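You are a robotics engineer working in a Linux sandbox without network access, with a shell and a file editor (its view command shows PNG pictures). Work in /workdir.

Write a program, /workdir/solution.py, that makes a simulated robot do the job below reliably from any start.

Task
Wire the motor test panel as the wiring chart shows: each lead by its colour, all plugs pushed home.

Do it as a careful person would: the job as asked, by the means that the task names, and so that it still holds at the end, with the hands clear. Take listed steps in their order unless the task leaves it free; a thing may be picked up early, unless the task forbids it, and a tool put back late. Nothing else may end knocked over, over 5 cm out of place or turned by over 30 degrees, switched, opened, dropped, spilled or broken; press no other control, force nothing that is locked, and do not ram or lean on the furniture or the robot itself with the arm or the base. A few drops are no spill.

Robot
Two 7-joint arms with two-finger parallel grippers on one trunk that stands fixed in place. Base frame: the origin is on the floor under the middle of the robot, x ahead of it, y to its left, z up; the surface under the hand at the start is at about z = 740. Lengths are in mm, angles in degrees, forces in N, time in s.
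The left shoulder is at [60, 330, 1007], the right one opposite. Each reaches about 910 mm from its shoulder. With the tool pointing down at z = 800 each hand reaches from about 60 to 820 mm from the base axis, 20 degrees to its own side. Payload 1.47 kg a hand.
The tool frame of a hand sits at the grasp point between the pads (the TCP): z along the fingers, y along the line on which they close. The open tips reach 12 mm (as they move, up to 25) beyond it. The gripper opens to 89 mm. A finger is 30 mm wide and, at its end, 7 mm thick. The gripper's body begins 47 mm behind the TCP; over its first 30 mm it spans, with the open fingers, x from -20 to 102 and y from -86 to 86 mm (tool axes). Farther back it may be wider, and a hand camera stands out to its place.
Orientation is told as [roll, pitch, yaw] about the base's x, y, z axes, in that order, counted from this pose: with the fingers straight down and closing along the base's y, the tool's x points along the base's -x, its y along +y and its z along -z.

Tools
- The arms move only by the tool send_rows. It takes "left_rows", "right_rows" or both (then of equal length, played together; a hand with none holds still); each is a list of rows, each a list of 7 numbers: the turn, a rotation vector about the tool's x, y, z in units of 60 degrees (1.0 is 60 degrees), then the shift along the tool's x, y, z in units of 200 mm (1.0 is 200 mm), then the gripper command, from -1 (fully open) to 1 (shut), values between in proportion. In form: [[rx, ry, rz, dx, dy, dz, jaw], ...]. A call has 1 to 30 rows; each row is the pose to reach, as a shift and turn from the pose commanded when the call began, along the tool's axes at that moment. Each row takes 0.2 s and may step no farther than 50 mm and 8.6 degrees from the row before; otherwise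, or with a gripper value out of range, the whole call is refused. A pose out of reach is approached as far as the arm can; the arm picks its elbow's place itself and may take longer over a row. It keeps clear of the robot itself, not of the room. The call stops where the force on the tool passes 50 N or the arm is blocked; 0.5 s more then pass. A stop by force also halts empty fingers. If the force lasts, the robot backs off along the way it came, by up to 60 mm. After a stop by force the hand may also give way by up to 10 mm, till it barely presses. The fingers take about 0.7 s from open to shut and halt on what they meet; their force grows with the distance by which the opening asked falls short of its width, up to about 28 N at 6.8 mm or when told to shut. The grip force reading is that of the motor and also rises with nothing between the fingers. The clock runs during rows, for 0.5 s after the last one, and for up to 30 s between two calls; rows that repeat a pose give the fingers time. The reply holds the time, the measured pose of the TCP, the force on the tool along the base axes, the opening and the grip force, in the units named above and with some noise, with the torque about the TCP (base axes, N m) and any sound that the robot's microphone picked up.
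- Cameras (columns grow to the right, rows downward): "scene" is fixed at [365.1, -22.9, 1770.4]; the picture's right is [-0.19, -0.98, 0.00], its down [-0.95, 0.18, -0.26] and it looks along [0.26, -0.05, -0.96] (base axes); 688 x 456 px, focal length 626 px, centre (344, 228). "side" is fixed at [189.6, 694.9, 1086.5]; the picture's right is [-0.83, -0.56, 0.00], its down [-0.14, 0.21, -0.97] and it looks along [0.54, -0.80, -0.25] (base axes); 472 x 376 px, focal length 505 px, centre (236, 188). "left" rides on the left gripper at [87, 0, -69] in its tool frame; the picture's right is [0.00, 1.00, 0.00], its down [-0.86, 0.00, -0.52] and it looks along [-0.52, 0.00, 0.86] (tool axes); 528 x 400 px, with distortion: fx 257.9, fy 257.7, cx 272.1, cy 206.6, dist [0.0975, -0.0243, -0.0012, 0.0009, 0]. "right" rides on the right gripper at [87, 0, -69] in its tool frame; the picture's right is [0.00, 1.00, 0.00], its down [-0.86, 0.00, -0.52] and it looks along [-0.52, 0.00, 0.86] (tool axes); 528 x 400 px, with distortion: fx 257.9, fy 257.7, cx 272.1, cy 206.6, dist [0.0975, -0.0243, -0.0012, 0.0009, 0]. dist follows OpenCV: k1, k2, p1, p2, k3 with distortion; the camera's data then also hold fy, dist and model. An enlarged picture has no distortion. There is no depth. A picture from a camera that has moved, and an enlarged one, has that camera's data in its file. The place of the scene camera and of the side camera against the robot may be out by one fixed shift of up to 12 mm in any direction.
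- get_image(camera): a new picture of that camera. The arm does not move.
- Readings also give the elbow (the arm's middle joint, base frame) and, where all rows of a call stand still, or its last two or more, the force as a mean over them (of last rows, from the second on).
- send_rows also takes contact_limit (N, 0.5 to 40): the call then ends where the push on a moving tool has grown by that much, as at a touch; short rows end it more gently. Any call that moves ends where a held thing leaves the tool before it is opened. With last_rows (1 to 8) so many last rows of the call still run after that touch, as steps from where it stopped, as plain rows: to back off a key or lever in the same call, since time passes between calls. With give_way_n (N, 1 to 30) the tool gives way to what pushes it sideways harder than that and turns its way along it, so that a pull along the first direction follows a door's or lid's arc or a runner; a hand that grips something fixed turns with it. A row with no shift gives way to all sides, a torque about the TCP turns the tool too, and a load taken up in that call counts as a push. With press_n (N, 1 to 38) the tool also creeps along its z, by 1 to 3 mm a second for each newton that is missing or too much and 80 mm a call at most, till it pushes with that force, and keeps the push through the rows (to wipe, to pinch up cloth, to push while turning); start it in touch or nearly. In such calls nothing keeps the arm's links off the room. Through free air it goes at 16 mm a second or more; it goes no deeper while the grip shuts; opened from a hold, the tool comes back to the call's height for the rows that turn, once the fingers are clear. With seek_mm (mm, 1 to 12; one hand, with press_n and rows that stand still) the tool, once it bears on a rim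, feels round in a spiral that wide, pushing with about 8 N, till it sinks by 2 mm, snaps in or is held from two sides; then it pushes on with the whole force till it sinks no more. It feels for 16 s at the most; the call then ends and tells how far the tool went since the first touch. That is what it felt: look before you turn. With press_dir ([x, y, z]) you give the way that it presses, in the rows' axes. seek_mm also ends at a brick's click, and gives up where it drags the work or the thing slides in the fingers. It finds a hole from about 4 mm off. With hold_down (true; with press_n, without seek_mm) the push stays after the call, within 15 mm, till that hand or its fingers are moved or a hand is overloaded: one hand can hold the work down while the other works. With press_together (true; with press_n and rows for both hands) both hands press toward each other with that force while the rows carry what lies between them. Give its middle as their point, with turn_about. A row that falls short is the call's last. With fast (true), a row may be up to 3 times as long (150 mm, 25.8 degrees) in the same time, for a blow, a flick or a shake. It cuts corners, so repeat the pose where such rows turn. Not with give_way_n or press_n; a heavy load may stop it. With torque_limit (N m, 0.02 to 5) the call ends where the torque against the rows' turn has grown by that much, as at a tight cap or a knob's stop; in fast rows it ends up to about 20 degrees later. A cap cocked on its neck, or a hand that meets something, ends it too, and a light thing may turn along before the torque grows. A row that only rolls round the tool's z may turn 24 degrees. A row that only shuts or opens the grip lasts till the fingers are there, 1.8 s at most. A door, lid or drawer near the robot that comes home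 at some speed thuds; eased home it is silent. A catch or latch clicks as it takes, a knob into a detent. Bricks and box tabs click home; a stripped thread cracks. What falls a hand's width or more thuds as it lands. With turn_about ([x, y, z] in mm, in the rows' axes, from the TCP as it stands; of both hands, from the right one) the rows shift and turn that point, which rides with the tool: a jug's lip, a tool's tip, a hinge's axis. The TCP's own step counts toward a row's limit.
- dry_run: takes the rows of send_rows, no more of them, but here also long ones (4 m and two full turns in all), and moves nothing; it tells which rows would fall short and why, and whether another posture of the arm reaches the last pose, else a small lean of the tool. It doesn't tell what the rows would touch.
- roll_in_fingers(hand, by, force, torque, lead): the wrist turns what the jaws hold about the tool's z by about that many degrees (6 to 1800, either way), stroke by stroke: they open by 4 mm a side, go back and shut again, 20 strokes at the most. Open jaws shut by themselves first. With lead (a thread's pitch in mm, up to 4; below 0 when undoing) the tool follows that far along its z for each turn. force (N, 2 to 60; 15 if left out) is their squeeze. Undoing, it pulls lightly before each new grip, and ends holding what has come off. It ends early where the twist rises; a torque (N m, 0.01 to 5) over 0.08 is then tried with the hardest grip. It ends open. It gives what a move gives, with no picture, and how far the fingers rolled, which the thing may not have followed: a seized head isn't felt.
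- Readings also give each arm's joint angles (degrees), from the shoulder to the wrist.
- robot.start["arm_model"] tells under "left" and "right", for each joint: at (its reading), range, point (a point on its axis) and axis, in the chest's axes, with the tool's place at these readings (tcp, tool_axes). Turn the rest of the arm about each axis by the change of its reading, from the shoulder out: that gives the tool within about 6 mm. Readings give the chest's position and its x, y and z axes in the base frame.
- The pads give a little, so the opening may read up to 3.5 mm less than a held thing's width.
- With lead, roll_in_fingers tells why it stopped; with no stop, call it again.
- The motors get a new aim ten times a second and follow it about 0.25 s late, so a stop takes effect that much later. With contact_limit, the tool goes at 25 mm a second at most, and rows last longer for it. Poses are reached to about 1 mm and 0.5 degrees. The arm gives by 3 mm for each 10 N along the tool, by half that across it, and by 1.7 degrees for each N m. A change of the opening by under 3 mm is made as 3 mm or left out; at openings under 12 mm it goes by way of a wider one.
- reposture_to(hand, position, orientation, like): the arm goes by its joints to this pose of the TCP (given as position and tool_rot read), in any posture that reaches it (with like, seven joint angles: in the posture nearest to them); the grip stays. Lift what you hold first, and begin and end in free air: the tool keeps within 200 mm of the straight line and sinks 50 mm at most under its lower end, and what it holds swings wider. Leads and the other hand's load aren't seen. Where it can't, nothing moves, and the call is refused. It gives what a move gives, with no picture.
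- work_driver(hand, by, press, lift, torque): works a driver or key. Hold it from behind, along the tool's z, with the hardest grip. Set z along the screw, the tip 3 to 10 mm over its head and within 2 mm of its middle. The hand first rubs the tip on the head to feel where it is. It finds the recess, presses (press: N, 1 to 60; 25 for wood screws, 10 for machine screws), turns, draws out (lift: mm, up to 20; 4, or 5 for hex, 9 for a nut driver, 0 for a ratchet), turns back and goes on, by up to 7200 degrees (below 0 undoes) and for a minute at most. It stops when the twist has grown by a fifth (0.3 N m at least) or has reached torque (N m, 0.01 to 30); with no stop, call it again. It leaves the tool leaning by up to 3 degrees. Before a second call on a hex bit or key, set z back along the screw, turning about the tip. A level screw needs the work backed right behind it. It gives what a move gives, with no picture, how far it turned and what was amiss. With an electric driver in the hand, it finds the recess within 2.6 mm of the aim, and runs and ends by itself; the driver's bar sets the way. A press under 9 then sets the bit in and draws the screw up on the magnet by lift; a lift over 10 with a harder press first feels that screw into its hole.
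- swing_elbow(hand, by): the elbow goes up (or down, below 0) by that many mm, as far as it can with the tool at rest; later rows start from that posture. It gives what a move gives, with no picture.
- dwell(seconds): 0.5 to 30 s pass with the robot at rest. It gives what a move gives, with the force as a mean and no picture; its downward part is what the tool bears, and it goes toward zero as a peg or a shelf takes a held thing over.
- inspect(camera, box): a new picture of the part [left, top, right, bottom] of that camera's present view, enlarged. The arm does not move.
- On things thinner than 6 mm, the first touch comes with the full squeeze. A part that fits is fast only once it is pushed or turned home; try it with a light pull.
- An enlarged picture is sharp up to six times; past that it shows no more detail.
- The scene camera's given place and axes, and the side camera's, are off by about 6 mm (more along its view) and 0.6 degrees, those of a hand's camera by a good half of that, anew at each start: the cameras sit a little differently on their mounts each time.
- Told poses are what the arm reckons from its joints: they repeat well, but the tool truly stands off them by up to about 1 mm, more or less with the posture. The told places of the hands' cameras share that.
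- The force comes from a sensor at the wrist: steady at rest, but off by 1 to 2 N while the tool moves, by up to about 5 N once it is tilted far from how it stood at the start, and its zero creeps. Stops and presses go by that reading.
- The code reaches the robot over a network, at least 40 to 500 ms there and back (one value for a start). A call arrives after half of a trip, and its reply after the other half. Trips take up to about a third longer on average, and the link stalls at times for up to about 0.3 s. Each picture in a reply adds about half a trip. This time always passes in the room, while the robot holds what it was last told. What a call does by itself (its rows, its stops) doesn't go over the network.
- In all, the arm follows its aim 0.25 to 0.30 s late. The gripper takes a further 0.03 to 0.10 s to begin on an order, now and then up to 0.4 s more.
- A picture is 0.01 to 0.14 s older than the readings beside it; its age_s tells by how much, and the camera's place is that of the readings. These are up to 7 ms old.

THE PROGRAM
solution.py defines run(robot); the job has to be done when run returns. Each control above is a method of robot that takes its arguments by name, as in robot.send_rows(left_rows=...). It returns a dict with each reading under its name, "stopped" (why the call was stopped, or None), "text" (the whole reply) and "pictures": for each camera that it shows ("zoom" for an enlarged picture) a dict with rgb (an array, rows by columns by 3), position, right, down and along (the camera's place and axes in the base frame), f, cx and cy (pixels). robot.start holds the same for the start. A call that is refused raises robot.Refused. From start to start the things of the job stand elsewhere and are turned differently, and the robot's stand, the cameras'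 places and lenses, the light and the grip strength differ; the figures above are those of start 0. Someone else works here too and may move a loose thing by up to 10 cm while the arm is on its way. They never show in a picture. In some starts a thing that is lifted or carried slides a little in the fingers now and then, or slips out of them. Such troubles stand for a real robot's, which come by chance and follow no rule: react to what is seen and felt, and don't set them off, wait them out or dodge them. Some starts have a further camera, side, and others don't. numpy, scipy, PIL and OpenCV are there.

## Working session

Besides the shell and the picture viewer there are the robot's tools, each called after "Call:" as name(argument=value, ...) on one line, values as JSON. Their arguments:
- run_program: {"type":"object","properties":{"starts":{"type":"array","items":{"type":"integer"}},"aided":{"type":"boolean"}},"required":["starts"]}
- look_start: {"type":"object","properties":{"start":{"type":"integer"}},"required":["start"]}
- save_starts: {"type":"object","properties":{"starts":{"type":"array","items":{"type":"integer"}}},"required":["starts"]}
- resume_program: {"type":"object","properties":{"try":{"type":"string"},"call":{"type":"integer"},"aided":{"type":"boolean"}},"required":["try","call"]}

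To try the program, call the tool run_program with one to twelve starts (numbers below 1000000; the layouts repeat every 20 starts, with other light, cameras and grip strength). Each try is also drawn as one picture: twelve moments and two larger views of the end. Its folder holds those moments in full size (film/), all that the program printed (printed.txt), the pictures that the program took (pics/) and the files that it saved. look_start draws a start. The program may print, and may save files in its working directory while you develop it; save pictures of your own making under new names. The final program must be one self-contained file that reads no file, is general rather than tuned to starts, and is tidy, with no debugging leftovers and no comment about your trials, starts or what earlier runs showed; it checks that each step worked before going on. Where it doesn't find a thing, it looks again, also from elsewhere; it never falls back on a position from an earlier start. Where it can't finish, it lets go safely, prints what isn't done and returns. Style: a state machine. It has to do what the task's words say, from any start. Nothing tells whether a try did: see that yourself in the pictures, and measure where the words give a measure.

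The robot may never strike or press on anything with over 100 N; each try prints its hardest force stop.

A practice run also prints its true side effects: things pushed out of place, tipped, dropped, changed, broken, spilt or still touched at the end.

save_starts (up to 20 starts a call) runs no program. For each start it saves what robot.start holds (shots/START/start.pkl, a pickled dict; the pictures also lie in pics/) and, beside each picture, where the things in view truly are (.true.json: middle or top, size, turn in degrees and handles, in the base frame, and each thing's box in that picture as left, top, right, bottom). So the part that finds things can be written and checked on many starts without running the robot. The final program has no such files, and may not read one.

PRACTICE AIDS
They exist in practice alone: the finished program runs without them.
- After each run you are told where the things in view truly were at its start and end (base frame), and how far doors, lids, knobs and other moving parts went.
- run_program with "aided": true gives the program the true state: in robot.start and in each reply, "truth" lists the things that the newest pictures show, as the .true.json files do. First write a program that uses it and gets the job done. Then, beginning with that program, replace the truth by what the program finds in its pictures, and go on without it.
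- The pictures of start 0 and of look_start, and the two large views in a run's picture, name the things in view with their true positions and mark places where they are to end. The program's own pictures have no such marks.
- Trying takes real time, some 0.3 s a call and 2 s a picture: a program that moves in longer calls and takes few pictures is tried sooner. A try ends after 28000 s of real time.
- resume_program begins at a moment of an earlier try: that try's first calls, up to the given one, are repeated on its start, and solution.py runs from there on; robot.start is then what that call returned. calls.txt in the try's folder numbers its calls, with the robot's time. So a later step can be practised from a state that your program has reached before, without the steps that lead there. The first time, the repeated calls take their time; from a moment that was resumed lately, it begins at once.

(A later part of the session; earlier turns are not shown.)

```bash
cd /workdir && cat src/c_view.py src/d_panel.py src/e_survey.py src/f_plugs.py
```

```text
# ---------------------------------------------------------------- cameras

class View:
    """A picture with its camera's place."""

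    def __init__(self, picture, mount=None):
        self.rgb = picture.get("rgb")
        self.told_place = np.array(picture["position"], float)
        self.told_axes = np.column_stack([picture[k] for k in ("right", "down", "along")])
        self.focal = np.array([picture["f"], picture.get("fy", picture["f"])])
        self.centre = np.array([picture["cx"], picture["cy"]]) - 0.5
        self.radial = picture["dist"][:2] if "dist" in picture else (0.0, 0.0)
        self.remount(np.zeros(6) if mount is None else mount)

    def remount(self, mount):
        self.place = self.told_place + self.told_axes @ mount[:3]
        self.axes = self.told_axes @ turn(mount[3:])

    def project(self, points):
        own = (np.asarray(points, float) - self.place) @ self.axes
        flat = own[..., :2] / np.maximum(own[..., 2:], 1.0)
        r2 = np.minimum((flat ** 2).sum(-1, keepdims=True), 2.5)
        return flat * (1 + self.radial[0] * r2 + self.radial[1] * r2 ** 2) * self.focal + self.centre

    def sees(self, points, border=0):
        uv = self.project(points)
        return ((uv >= border) & (uv <= np.array(self.rgb.shape[1::-1]) - 1 - border)).all(-1)

    def sample(self, image, points):
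        """An image of this view at some points (an array of rows by columns by 3)."""
        uv = np.clip(self.project(points), -9, 9999).astype(np.float32)
        return cv2.remap(image, uv[..., 0], uv[..., 1], cv2.INTER_LINEAR)


def plane_grid(centre, half, step):
    """Level points about a centre; the rows go along x and the columns along y."""
    xs, ys = (np.arange(-h, h + step / 2, step) for h in np.broadcast_to(half, 2))
    return centre + np.stack(np.broadcast_arrays(xs[:, None], ys[None], 0.0), -1)


class Eye:
    """The camera on a hand."""

    def __init__(self, arm):
        self.arm, self.link = arm, arm.link
        picture = self.link.robot.get_image(camera=arm.side)["pictures"][arm.side]
        self.size = np.array(picture["rgb"].shape[1::-1], float)
        self.lens = View(picture)
        p, R = arm.pose
        self.offset, self.attitude = R.T @ (self.lens.told_place - p), R.T @ self.lens.told_axes

    def crop(self, low, high):
        box = [int(round(v)) for v in (*low, *high)]
        reply = self.link.robot.inspect(camera=self.arm.side, box=box)
        view = View(reply["pictures"]["zoom"], self.arm.mount)
        view.side = self.arm.side
        return view

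    def shoot(self, points, zoom=6.0):
        """An enlarged picture that holds these points."""
        p, R = self.arm.pose
        self.lens.told_place, self.lens.told_axes = p + R @ self.offset, R @ self.attitude
        self.lens.remount(self.arm.mount)
        uv = np.clip(self.lens.project(np.reshape(points, (-1, 3))), 0, self.size)
        half = self.size * np.clip((np.ptp(uv, axis=0) / self.size).max(), 1 / zoom, 1) / 2
        middle = np.clip((uv.min(0) + uv.max(0)) / 2, half, self.size - half)
        return self.crop(middle - half, middle + half)

    def overview(self):
        """The whole view at twice the sharpness, pieced together from its quarters."""
        quarter, size = self.size * 0.54, (2 * self.size).astype(int)
        focal, centre = 2.08 * self.lens.focal[0], 2 * self.lens.centre
        canvas = np.zeros((size[1], size[0], 3), np.uint8)
        for corner in ((0, 0), (1, 0), (0, 1), (1, 1)):
            low = (self.size - quarter) * corner
            view = self.crop(low, low + quarter)
            scale = focal / view.focal[0]
            warp = np.column_stack([np.eye(2) * scale, centre - scale * view.centre])
            cv2.warpAffine(view.rgb, warp, canvas.shape[1::-1], canvas,
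                           borderMode=cv2.BORDER_TRANSPARENT)
        view.rgb, view.focal, view.centre = canvas, np.full(2, focal), centre
        return view


def panel_pattern(step, yaw):
    """Two kernels that answer to the panel's white faces and to its red collars."""
    own = plane_grid(np.zeros(3), (160, 180), step) @ turn([0, 0, yaw])
    edge = np.min([np.abs(own[..., :2] - at).max(-1) for at in MODULES.values()], 0)
    red = np.min([np.linalg.norm(own - at, axis=-1)
                  for name, at in SOCKETS.items() if name.endswith("OUT")], 0)

    def kernel(inside, around):
        return (inside / inside.sum() - around / around.sum()).astype(np.float32)

    return (kernel(edge < MODULE_HALF - 3, (edge > MODULE_HALF) & (edge < MODULE_HALF + 9)),
            kernel(red < COLLAR_R, (red > COLLAR_R + 3) & (red < COLLAR_R + 9)))


def find_panel(views, bench=740.0):
    """Roughly where the panel stands, from the best of some views, and how well it matched."""
    step, z = 3.0, bench - BENCH_TOP
    grid = plane_grid(np.array([570.0, 0.0, z - COLLAR_H]), (390, 540), step)
    maps = []
    for view in views:
        rgb = view.sample(cv2.GaussianBlur(view.rgb, (0, 0), 0.7), grid).astype(np.float32) + 8
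        white = np.minimum(rgb.min(-1) / np.percentile(view.rgb.min(-1), 98), 1)
        red = np.clip(np.log(rgb[..., 0] / rgb[..., 1:].max(-1)) / 0.5 - 0.3, 0, 1)
        maps.append((white.astype(np.float32), red))
    best, pose = 0.0, None
    for yaw in np.arange(-30.0, 31.0, 3.0):
        kernels = panel_pattern(step, yaw)
        for pair in maps:
            faces, collars = (np.maximum(cv2.filter2D(m, -1, k, borderType=cv2.BORDER_CONSTANT), 0)
                              for m, k in zip(pair, kernels))
            score = np.sqrt(faces * collars)
            at = np.unravel_index(score.argmax(), score.shape)
            if score[at] > best:
                best, pose = float(score[at]), (*grid[at][:2], z, yaw)
    return (Panel(*pose) if pose else None), best


def collar_outline(view, green, at):
    """The middle of the collar near a point, from its outline on the white face, or None."""
    rays = level(np.arange(0.0, 360.0, 12.0))
    slant = (at - view.place)[:2] / (view.place[2] - at[2])
    radius = COLLAR_R + np.abs(rays[:, :2] @ slant) * COLLAR_H / 2
    across = np.linspace(-2.4, 2.4, 25)
    basis = np.column_stack([rays[:, :2], np.ones(len(rays))])
    for _ in range(4):
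        points = at + rays[:, None] * (radius[:, None] + across)[..., None]
        if not view.sees(points, 1).all():
            return None
        shade = view.sample(green, points)
        dark, light = np.median(shade[:, :3]), np.median(shade[:, -3:])
        if light < 1.35 * dark + 10:
            return None
        inside = np.clip(((light + dark) / 2 - shade) / (0.4 * (light - dark)) + 0.5, 0, 1)
        edge = inside.mean(1) * 5.0 - 2.5
        good = np.abs(edge - np.median(edge)) < 2.5
        for limit in (0.8, 0.45):
            fit = np.linalg.lstsq(basis[good], edge[good], rcond=None)[0]
            good = np.abs(edge - basis @ fit) < limit
            if good.sum() < 8:
                return None
        at = at + [fit[0], fit[1], 0]
    return at if good.mean() > 0.8 and abs(fit[2]) < 1.0 else None


def find_collars(view, panel, names, reach):
    """The pixels of those sockets' collars that a view shows within reach of their places."""
    step = 1.0
    middles = {name: panel.socket(name) - UP * COLLAR_H / 2 for name in names}
    middles = {name: at for name, at in middles.items() if view.sees(at)}
    green = view.rgb[..., 1].astype(np.float32)
    r = np.linalg.norm(plane_grid(np.zeros(3), 11, step), axis=-1)
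    disc, ring = (r > 3) & (r < COLLAR_R - 0.5), (r > COLLAR_R + 1) & (r < 11)
    kernel = (ring / ring.sum() - disc / disc.sum()).astype(np.float32)
    answers = {}
    for name, at in middles.items():
        patch = np.log(view.sample(green, plane_grid(at, reach + 11, step)) + 15)
        answers[name] = np.clip(cv2.filter2D(patch, -1, kernel)[11:-11, 11:-11], 0, 1.2)
    if not answers:
        return {}
    shifts = plane_grid(np.zeros(3), reach, step)
    common = shifts.reshape(-1, 3)[sum(answers.values()).argmax()]
    near = np.linalg.norm(shifts - common, axis=-1) < 6
    found = {}
    for name, answer in answers.items():
        at = collar_outline(view, green, middles[name] + shifts[near][answer[near].argmax()])
        if at is not None:
            found[name] = view.project(at)
    return found


def adjust(panel, sightings):
    """Fit the panel's pose and the hand cameras' mounts to the collars seen in many views.

    Gives the panel, the mounts and the typical misfit in mm."""
    sides = ("left", "right")
    spread = np.concatenate([[30, 30, 10, 5], np.tile([3, 3, 3, 0.4, 0.4, 0.4], 2)])
    first = np.concatenate([panel.pose, np.zeros(12)])

    def misfits(x):
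        guess, errors = Panel(*x[:4]), []
        for view, found in sightings:
            view.remount(x[4:].reshape(2, 6)[sides.index(view.side)])
            at = np.array([guess.socket(name) for name in found]) - UP * COLLAR_H / 2
            scale = np.linalg.norm(at - view.place, axis=1, keepdims=True) / view.focal
            errors.append(((view.project(at) - list(found.values())) * scale).ravel())
        return np.concatenate(errors)

    x = least_squares(lambda x: np.concatenate([misfits(x) / 0.7, (x - first) / spread]),
                      first, loss="soft_l1", f_scale=2.0, x_scale=spread).x
    return Panel(*x[:4]), dict(zip(sides, x[4:].reshape(2, 6))), np.median(np.abs(misfits(x)))


def sight_socket(view, panel, name, empty):
    """Where a socket is as this view has it, from the empty sockets' collars; and how many."""
    found = find_collars(view, panel, empty, 7)
    socket, spread = panel.socket(name), np.array([1.5, 1.5, 1.2, 0.3, 0.3, 0.3])
    if not found:
        return socket, 0
    arms = np.array([panel.socket(other) for other in found]) - UP * COLLAR_H / 2 - socket
    scale = np.linalg.norm(socket + arms - view.place, axis=1, keepdims=True) / view.focal

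    def misfits(x):
        seen = view.project(socket + x[:3] + arms @ turn(x[3:]).T) - list(found.values())
        return np.concatenate([(seen * scale).ravel() / 0.12, x / spread])

    x = least_squares(misfits, np.zeros(6), loss="soft_l1", f_scale=1.5, x_scale=spread).x
    return socket + x[:3], len(found)


# ---------------------------------------------------------------- finding plugs

@dataclass
class Plug:
    """Where a plug is: the tip of its pin, and the way that the pin points."""
    colour: str
    tip: np.ndarray
    axis: np.ndarray
    score: float = 0.0
    views: list = field(default_factory=list)

    def at(self, station):
        return self.tip - np.multiply.outer(station, self.axis)

    @property
    def middle(self):
        return self.at(MIDDLE)

    @property
    def pitch(self):
        return float(np.degrees(np.arcsin(self.axis[2])))

    def bedded(self, top):
        """The plug set right down on a surface at that height, if it was seen nearly on it."""
        axis = unit(self.axis * [1, 1, abs(self.pitch) > 2.3])
        plug = replace(self, tip=self.middle + MIDDLE * axis, axis=axis)
        clear = (plug.at([1.5, PIN_END, BODY_END])[:, 2] - [PIN_R, BODY_R, BODY_R]).min() - top
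        return replace(plug, tip=plug.tip - UP * clear) if -4 < clear < 2.8 else self

    def surround(self, margin):
        """Points all round the plug, for framing a picture."""
        return (self.at([0, PLUG_END])[:, None] + margin * np.vstack([np.eye(3), -np.eye(3)]))


def ramp(x, low, high):
    return np.clip((x - low) / (high - low), 0, 1)


def likeness(rgb, colour):
    """How much each pixel looks like a lead's colour, or like brass."""
    light = np.log(rgb.astype(np.float32) + 8)
    u, v = light[..., 0] - light[..., 1], light[..., 2] - light[..., 1]
    if colour == "red":
        return ramp(u + 0.3 * v, 0.2, 0.6)
    if colour == "green":
        return ramp(np.minimum(-u, -v), 0.1, 0.4)
    if colour == "blue":
        return ramp((v - u) / 2, 0.12, 0.34)
    golden = ramp(np.abs(u - 0.12), 0.45, 0.25)
    if colour == "yellow":
        return ramp(-v, 0.35, 0.85) * golden
    if colour == "brass":
        return ramp(-v, 0.1, 0.65) * golden * (1 - 0.6 * ramp(-v, 0.85, 1.1))
    grey = ramp(np.hypot(u, v), 0.4, 0.2)
    lightness = light.max(-1)
    return (5.6 - grey * lightness - (1 - grey) * np.maximum(lightness, 4.9)) / 0.55


def plug_match(body, brass, spots, headings, step):
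    """How well level plugs with their middles at some pixels of two plan views fit them."""
    ahead = level(headings)[None, :, None, :2] / step
    left = level(headings + 90)[None, :, None, :2] / step

    def read(image, station, side):
        at = spots[:, None, None] + (MIDDLE - station.reshape(-1, 1)) * ahead \
            + side.reshape(-1, 1) * left
        at = at.reshape(len(spots), -1, 2).astype(np.float32)
        values = cv2.remap(image, at[..., 1], at[..., 0], cv2.INTER_LINEAR,
                           borderMode=cv2.BORDER_REPLICATE)
        return values.reshape(len(spots), len(headings), -1)

    def mean(image, stations, sides):
        return read(image, *np.meshgrid(stations, sides)).mean(-1)

    def beside(image, stations, side):
        one, other = mean(image, stations, [side]), mean(image, stations, [-side])
        return 0.7 * np.maximum(one, other) + 0.3 * np.minimum(one, other)

    along, pin_along, arc = [18, 24, 30, 35, 41], [2.5, 6, 9, 12.5], np.linspace(-1.6, 1.6, 9)
    inside = np.minimum(mean(body, along[:3], [-4, 0, 4]), mean(body, along[2:], [-4, 0, 4]))
    pin = mean(brass, pin_along, [0])
    marks = [inside - beside(body, along, 10), inside - beside(body, [9, 12], 5),
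             mean(body, [46, 49, 52], [-1.5, 1.5]) - beside(body, [49, 53], 7.5),
             pin - beside(brass, pin_along[:3], 4.5),
             pin - 0.85 * read(brass, -6 * np.cos(arc), 6 * np.sin(arc)).max(-1)]
    return np.prod(np.clip(marks, 0, 0.9), axis=0) ** 0.2


def spot_plugs(view, colour, height, count=5):
    """The likeliest places of level plugs of a colour at that height in a view."""
    step = 1.25
    reach = (view.place[2] - height) / -view.axes[2, 2]
    grid = plane_grid(view.place + view.axes[:, 2] * reach, 420, step)
    seen = view.sees(grid)
    body, brass = (view.sample(likeness(view.rgb, name), grid) for name in (colour, "brass"))
    thick = cv2.erode(cv2.GaussianBlur(body, (0, 0), 1), np.ones((3, 3)))
    thick -= cv2.morphologyEx(thick, cv2.MORPH_OPEN, np.ones((17, 17)))
    thin = cv2.morphologyEx(brass, cv2.MORPH_TOPHAT, np.ones((7, 7)))
    promise = np.clip(thick, 0, 0.6) * np.clip(cv2.dilate(thin, np.ones((37, 37))), 0, 0.4) * seen
    promise[::2, ::2] = promise[1::2, 1::2] = 0
    spots = np.column_stack(np.unravel_index(np.argsort(-promise, axis=None)[:2500], seen.shape))
    headings = np.arange(0.0, 360.0, 6.0)
    match = plug_match(body, brass, spots, headings, step)
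    places, best, plugs = grid[tuple(spots.T)], match.max(1), []
    while len(plugs) < count and best.max() > 0.15:
        k = best.argmax()
        axis = level(headings[match[k].argmax()])
        plugs.append(Plug(colour, places[k] + axis * MIDDLE, axis, float(best[k]), [view]))
        best[np.linalg.norm(places - places[k], axis=1) < 11] = 0
    return plugs


def plug_outline():
    """Points of a plug's outline: station, offset, bulge, outward normal (two), part, weight."""
    rows = []
    for side in (-1, 1):
        rows += [(s, side * PIN_R, 0, 0, side, 0, 1.0) for s in np.linspace(2.5, 10.5, 5)]
        rows += [(s, side * 6.2, 0, 0, side, 1, 0.7) for s in np.linspace(17.5, 41.5, 7)]
        rows += [(s, side * (4.4 - 0.14 * (s - BODY_END)), 0, 0, side, 3, 0.4) for s in (49, 52)]
        rows += [(PIN_END, side * y, np.sqrt(6.2 ** 2 - y * y), 1, 0, 2, 1.3) for y in (3, 4, 5)]
        rows += [(BODY_END, side * y, -np.sqrt(6.2 ** 2 - y * y), -1, 0, 3, 1.0)
                 for y in (4.9, 5.4)]
        rows += [(0, side * y, np.sqrt(1.2 ** 2 - y * y), 1, 0, 0, 1.6) for y in (0.2, 0.7)]
    outline = np.array(rows, float)
    outline[:, :2] += outline[:, 3:5] * [0.45, -0.25]  # blur eats into the edges
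    return outline


OUTLINE = plug_outline()


def outline_points(view, tips, axes):
    """For many poses of a plug: its outline as a view shows it, and the outward normals."""
    station, offset, bulge, forward, sideways = OUTLINE[:, :5].T[..., None]
    core = tips[:, None] - station * axes[:, None]
    sight = unit(view.place - core)
    facing = (sight * axes[:, None]).sum(-1, keepdims=True)
    ahead = unit(axes[:, None] - facing * sight)
    across = np.cross(ahead, sight)
    return (core + offset * across + bulge * np.abs(facing) * ahead,
            forward * ahead + sideways * across)


def shades(view, colour):
    """A view's likeness to brass, its likeness to a lead's colour, and its lightness."""
    layers = [likeness(view.rgb, "brass"), likeness(view.rgb, colour),
              np.sqrt(view.rgb.mean(-1, dtype=np.float32)) / 2.5]
    return cv2.GaussianBlur(np.dstack(layers), (0, 0), 0.9)


def outline_match(view, image, tips, axes, bands):
    """For many poses of a plug: how clear an edge there is at each point of its outline."""
    points, normals = outline_points(view, tips, axes)
    pin, total = OUTLINE[:, 5] == 0, 0.0
    for band in bands:
        inward = np.where(pin, min(band, 1.3), band)[:, None]
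        step = view.sample(image, points - inward * normals) \
            - view.sample(image, points + band * normals)
        colour = np.clip(np.where(pin, step[..., 0], step[..., 1]), -0.2, 1)
        total = total + np.tanh(1.3 * colour + 0.4 * np.abs(step[..., 2]) * (band < 0.6))
    return total / len(bands)


def fit_plug(guess, views, shifts, turns, rounds=11):
    """The pose near a guess whose outline best matches some views.

    shifts and turns are the uncertainties of the guess: vectors in mm and in degrees."""
    shifts, turns = np.reshape(shifts, (-1, 3)), np.radians(np.reshape(turns, (-1, 3)))
    part, weight = OUTLINE[:, 5], OUTLINE[:, 6] / OUTLINE[:, 6].sum()
    images = [shades(view, guess.colour) for view in views]

    def poses(x):
        axes = unit(guess.axis + np.cross(x[:, len(shifts):] @ turns, guess.axis))
        return guess.at(24.0) + x[:, :len(shifts)] @ shifts + 24 * axes, axes

    def contrasts(x, bands):
        return np.mean([outline_match(view, image, *poses(x), bands)
                        for view, image in zip(views, images)], axis=0)

    random, size = np.random.default_rng(0), len(shifts) + len(turns)
    mean, spread = np.zeros(size), np.eye(size)
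    for k in range(rounds):
        band = 2.2 * (0.2 / 2.2) ** (k / (rounds - 1))
        x = random.multivariate_normal(mean, spread, 900 if k == 0 else 260)
        score = contrasts(x, (band, 2 * band) if k > 2 else (band,)) @ weight \
            - 0.004 * (x ** 2).sum(1)
        elite = x[np.argsort(-score)[:26]]
        spread = 0.75 * np.cov(elite.T) * 1.3 + 0.25 * spread * (k > 0)
        mean = elite.mean(0)
    match = contrasts(mean[None], (1.0,))[0]
    pin, body = match[part == 0].mean(), match[(part == 1) | (part == 2)].mean()
    tip, axis = poses(mean[None])
    return Plug(guess.colour, tip[0], axis[0], float(np.sqrt(max(pin, 0) * max(body, 0))), views)


def fit_standing(views, socket, colour):
    """How far a plug stands proud of a socket, going by its collar, and how clearly it is seen."""
    slips, heights = np.arange(-2.5, 2.6, 0.5), np.arange(0.0, 16.1, 0.5)
    rises = slips[0] - 1.0 + 0.5 * np.arange(len(slips) + len(heights) - 1)  # blur shortens it
    weight = OUTLINE[:, 6] * np.array([0, 1, 0.3, 1.5])[OUTLINE[:, 5].astype(int)]
    matches = []
    for view in views:
        image, sight = shades(view, colour), unit(view.place - socket)
        aside = socket + slips[:, None, None] * unit(np.cross(UP, sight))
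        tips = (aside + (rises[:, None] - PIN_END) * UP).reshape(-1, 3)
        body = outline_match(view, image, tips, np.tile(-UP, (len(tips), 1)), (0.5, 1.0))
        body = (body @ weight / weight.sum()).reshape(len(slips), -1)
        rays = level(heading_of(sight) + np.arange(-80.0, 81.0, 16.0))
        rim = (aside + (slips[:, None] - COLLAR_H) * UP).reshape(-1, 1, 3) + COLLAR_R * rays
        step = view.sample(image, rim + 0.9 * rays) - view.sample(image, rim - 0.9 * rays)
        collar = np.tanh(step[..., 2] / 2).mean(1).reshape(len(slips), -1) \
            - 0.015 * (slips[:, None] ** 2 + slips ** 2)
        matches.append([(collar - collar.max() + body[:, k:k + len(slips)]).max()
                        for k in range(len(heights))])
    match = np.sqrt((np.maximum(matches, 0) ** 2).mean(0))
    return float(heights[match.argmax()]), float(match.max())


def fit_lying(guess, views, slack=2.5, lean=3.0, rise=1.5):
    """Fit a plug that lies about where guessed, free to be higher or lower in the first view."""
    sight = unit(guess.middle - views[0].place)
    return fit_plug(guess, views, [[slack, 0, 0], [0, slack, 0], sight * rise / -sight[2]],
                    [UP * 6, unit(np.cross(guess.axis, UP)) * lean])


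def rest_on_panel(plug, panel):
    """A plug spotted at the bench's level, moved along the line of sight onto what bears it."""
    eye = plug.views[0].place
    for top in panel.origin[2] + np.array([-COLLAR_H, BOARD_TOP]):
        middle = eye + (plug.middle - eye) * (top + BODY_R - eye[2]) / (plug.middle[2] - eye[2])
        if panel.top_at(middle) > top - 1:
            return replace(plug, tip=middle + MIDDLE * plug.axis)
    return plug


def clutter_map(views):
    """A function that tells how much lies on the bench at some points, from 0 to 1."""
    images = []
    for view in views:
        light = np.log(cv2.GaussianBlur(view.rgb, (0, 0), 1.2).astype(np.float32) + 8)
        bench = np.log(cv2.medianBlur(view.rgb, 41).astype(np.float32) + 8)
        tint = np.ptp(light - np.median(light[::9, ::9], axis=(0, 1)), axis=-1)
        marks = np.maximum(ramp(tint, 0.15, 0.3), ramp(np.abs(light - bench).max(-1), 0.15, 0.3))
        images.append(cv2.dilate(marks, np.ones((17, 17))))

    def clutter(points):
        seen = [np.where(view.sees(points, 12), view.sample(image, points), np.nan)
                for view, image in zip(views, images)]
        return np.nan_to_num(np.fmin.reduce([points[..., 0] * np.nan, *seen]), nan=0.3)

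    return clutter
```

```bash
cd /workdir && mkdir -p src_v5 && cp src/*.py src_v5/ && cat k8.py lj.py story.py lg.sh && ls runs | tail -20 && python3 story.py 020_start1 | tail -50 | cut -c1-220
```

```text
import lj,re,glob,os
for name in sorted(os.path.basename(p) for p in glob.glob('runs/020_*')+glob.glob('runs/019_*')):
    ns=[int(x) for x in re.findall(r'#(\d+) RELEASE',open(f'runs/{name}/notes.txt').read())]
    for n in ns:
        m,job=lj.load(name,n,'RELEASE'); globals().update({k:v for k,v in m.__dict__.items() if not k.startswith('__')})
        arm=job.arm; p,R=arm.pose
        goals = [p - 25 * R[:, 2], p - 70 * R[:, 2] + 75 * UP]
        c=job.room.ball_room(np.array(goals), np.array([R, R]), body_balls(23)); f=arm.foresee(goals,[R,R])
        if c.min()<3 or len(f)<2:
            print(name,n,arm.side,job.socket,c,len(f),np.degrees(arm.joints),arm.arm_room(job.room,arm.joints),arm.other.pose[0])
            q=arm.joints
            for s in np.linspace(0,1,6):
                q,r=arm.chain.solve(goals[0]+s*(goals[1]-goals[0]),R,q,6); print('    ',np.degrees(q),r,arm.arm_room(job.room,q))
import sys,re,types
def load(name,n,state,src=None):
    src=open(src or f'/workdir/runs/{name}/solution.py').read()
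    m=types.ModuleType('sol'); sys.modules['sol']=m; exec(src,m.__dict__)
    blob=[b for k,s,b in m.dev_states(name) if k==n and s==state][0]
    return m,m.dev_load(blob,None)
import sys,re
# compact story of a run
for run in sys.argv[1:]:
    print('=====',run); out=[]
    for l in open(f'/workdir/runs/{run}/notes.txt'):
        l=l.rstrip()
        if l.startswith('--'):
            m=re.match(r'-- (\d+)s #(\d+) (\w+) (\w+)',l); st=m[3]
            if st in('FIND',): out.append(f'\n#{m[2]} {m[4]}:')
            elif st in('PULL','PUT_BACK','LET_GO','LAY','CHECK','RETAKE','LOOK_ROUND','FINISH'): out.append(f'{st}#{m[2]}')
        elif l.startswith('   plan'):
            m=re.match(r"   plan (\w)\w+ Grasp\(angle=(\d+), station=([\d.]+), flipped=(\w)\w+, gap=([\d.]+).*?cost ([\d.]+) \(([\d.]+)\) \[(.*?)\] (\S+) -> (.*)",l)
            p=[round(float(x)) for x in m[8].split()]
            rest=re.sub(r'array\(\[ *([-\d]+)\.\d* *, *([-\d]+)\.\d* *,[^\]]*\]\)',r'\1,\2',m[10]).replace('None','').strip()
            out.append(f"{m[1]} a{m[2]}{'/'+m[3] if m[2]=='90' else ''}{'f' if m[4]=='T' else ''} c{m[6]}({m[7]}) {p} h{m[9]} {rest};")
        elif l.startswith('   refit'):
            w=l.split()
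            pp=re.search(r'pitch (\S+) (\S+)',l)
            if float(w[1])<0.6: out.append(f"refit {w[1]};")
            if pp and abs(float(pp[2]))>3: out.append(f"p{pp[1]}/{pp[2]}")
            if 'views 1' in l: out.append('mono')
        elif l.startswith('   down'):
            if float(l.split()[2])>1.5: out.append('short '+l.split()[2])
        elif l.startswith('   gap'):
            if not 11<float(l.split()[1])<12.3: out.append(l.strip())
        elif l.startswith('   hold'):
            if float(l.split()[1])<0.5: out.append('hold '+l.split()[1])
        elif l.startswith('   probe'):
            t='p('+','.join('%.0f'%(round(float(x.rstrip(':')))+0) for x in l.split()[1:3])+')'
            if t!='p(0,0)' and t not in out[-1:]: out.append(t)
        elif l.startswith('   seat'): out.append('seat '+re.search(r'eased (\S+)',l)[1])
        elif l.startswith('   released'): out.append('OK '+re.search(r'err \[.*?(\S+) *\]',l)[1])
        elif l.startswith('   spot'):
            if float(l.split()[3])<0.55: out.append('x')
        elif l.startswith('      *'):
            if ('snap' not in l or 'pop' in l) and 'stops so far' not in l: out.append('*'+l[8:60]+'*')
        elif l.startswith('   collar'):
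            if 'False' in l or abs(float(l.split()[4]))>2: out.append('collar '+l.split()[4])
        elif l.startswith('   stir'):
            if 'False' in l: out.append('stirstop')
        elif l.startswith('   check'):
            w=l.split()
            if w[5]=='False' or float(w[7])>2.3 or float(w[9])<0.33: out.append('('+' '.join(w[2:4]+w[5:10:2])+')')
        elif l.startswith('   final'):
            e=re.search(r'err \[(.*?)\]',l); e=[float(x) for x in e[1].split()] if e else [99]
            if max(map(abs,e))>2: out.append('\nFINAL '+' '.join(l.split()[1:4])+str(e))
        elif l.startswith(('   travel','   withdraw','   no ','   carry None','   enter','   REF','   err','   not','   retake')): out.append('['+l.strip()[:75]+']')
    print(' '.join(out))
# usage: lg.sh run from to
awk -v a=$2 -v b=$3 '($1+0>=a && $1+0<=b)' /workdir/runs/$1/log.txt | sed -E "s/ el\[[^]]*\]//; s/'stops so far[^']*',? ?//; s/stopped in row ([0-9]+) \([a-z]* hand\): the/STOP\1/; s/force on the tool changed by.*/touch/; s/'contact_limit'/cl/; s/\{'camera': //; s/ +/ /g" | cut -c1-${4:-190}
018_start3
018_start4
018_start5
018_start7
018_start9
019_start0
019_start4
019_start7
020_start1
020_start10
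020_start11
020_start12
020_start13
020_start14
020_start2
020_start3
020_start5
020_start6
020_start8
020_start9
===== 020_start1

#44 red: r a35 c4.1(2.0) [355, -287, 746] h155 SUPPLY OUT (245,-41, 170); p(3,0) p(-3,0) seat 1.0 OK -0.6 
#132 red: l a35 c0.3(0.0) [337, -28, 748] h-175 FUSE IN; p-11/-11 seat 0.0 OK -0.2 
#205 black: x l a35 c4.0(1.4) [432, 170, 746] h161 MOTOR OUT (264,216, 130); seat -0.2 OK -0.5 
#277 black: r a35 c1.2(0.0) [318, 87, 746] h94 SUPPLY IN; gap 12.6 seat 1.5 OK -0.8 
#349 blue: r a35 c7.2(4.4) [471, -244, 746] h139 METER IN (366,-421, -130); short 5.6 LET_GO#380 
#383 blue: r a45 c13.0(5.1) [473, -244, 746] h139 METER IN (366,-421, -130); p(3,0) p(-3,0) seat 1.2 OK -0.6 
#473 blue: l a35 c2.6(0.0) [378, -310, 754] h-123 LAMP OUT; p-13/-14 seat -0.5 OK -0.6 
#548 yellow: r a45 c4.8(3.0) [394, 56, 746] h159 LAMP IN (245,-27, -170); seat 1.2 OK -0.3 
#620 yellow: l a35 c1.4(0.0) [413, 0, 746] h-107 FUSE OUT; p(3,0) p(-3,0) p(5,0) p(-5,0) p(1,2) p(-1,-2) LET_GO#738 CHECK#740 (FUSE OUT False 15.5 0.10) (METER OUT False 15.5 0.06) (MOTOR IN False 14.5 0.06) 
#768 yellow: x x x x x x x x x x x x x x x x x x r a90/29.5 c7.7(0.0) [502, -148, 801] h-73 ('LAY', 405,-80, -90) FUSE OUT; p-38/-39 gap 12.6 LET_GO#836 [withdraw snag [ 1.5  2.9 -0.6] [ -2.8  13.  -43.4]] [withdraw snag
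#854 yellow: r a35 c6.2(1.2) [508, -155, 800] h-60 FUSE OUT; p-27/-26 seat 0.3 OK -0.4 
#918 green: r a45 c6.2(3.2) [396, -316, 746] h-71 METER OUT (366,-463, -130); short 6.0 LET_GO#939 
#941 green: r a35 c7.8(5.1) [387, -333, 746] h-84 METER OUT (366,-463, -130); LET_GO#961 
#964 green: r a45 c11.0(3.9) [387, -333, 746] h-84 METER OUT (366,-463, -130); LET_GO#983 
#986 green: r a90/29.5 c13.3(3.7) [397, -317, 746] h-71 ('LAY', 466,-320, -45) METER OUT (416,-498, -120); LET_GO#1005 
#1008 green: r a55 c14.2(6.9) [386, -332, 746] h-84 MOTOR IN (266,-278, -130); LET_GO#1029 
#1032 green: r a55 c13.1(6.0) [397, -318, 746] h-70 MOTOR IN (316,-313, -120); LET_GO#1051 
#1054 green: r a90/29.5 c17.0(6.3) [387, -332, 746] h-84 ('LAY', 436,-290, -67) MOTOR IN (316,-313, -120); LET_GO#1074 
#1077 green: r a90/40 c15.4(3.1) [398, -318, 747] h-72 ('LAY', 466,-320, -45) METER OUT (416,-498, -120); LET_GO#1096 
#1099 green: r a90/19 c18.2(6.3) [398, -318, 746] h-71 ('LAY', 436,-290, -67) MOTOR IN (266,-278, -130); LET_GO#1118 
#1121 green: r a90/40 c19.7(6.3) [387, -330, 746] h-84 ('LAY', 466,-350, -90) METER OUT (416,-498, -120); LET_GO#1140 
#1143 green: r a90/19 c20.7(6.6) [388, -330, 746] h-84 ('LAY', 436,-290, -67) MOTOR IN (266,-278, -130); LET_GO#1162 
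#1165 green: r a90/50 c30.6(15.2) [399, -319, 746] h-71 ('LAY', 436,-290, -67) MOTOR IN (264,258, 130); LET_GO#1184 
#1187 green: r a90/8 c20.6(4.2) [400, -319, 746] h-72 ('LAY', 436,-290, -67) METER OUT (366,-463, -130); LET_GO#1205 
#1208 green: r a90/50 c20.3(4.8) [387, -330, 746] h-85 ('LAY', 436,-290, -67) MOTOR IN (266,-278, -130); LET_GO#1227 
#1230 green: r a90/8 c26.5(8.5) [387, -330, 747] h-84 ('LAY', 436,-290, -67) MOTOR IN (266,-278, -130); short 5.0 LET_GO#1251 
#1254 green: r a35 c30.4(7.6) [400, -319, 746] h-72 MOTOR IN (266,-278, -130); LET_GO#1274 
#1277 green: [no plan] 
#1288 green: [no plan] 
#1298 green: [no plan] 
#1308 green: [no plan] CHECK#1318 (METER OUT False 3.5 0.06) (MOTOR IN False 14.5 0.05) FINISH#1342 
FINAL green METER OUT[189.8, 127.1, 49.5] 
FINAL green MOTOR IN[89.1, 312.7, 49.5]
```

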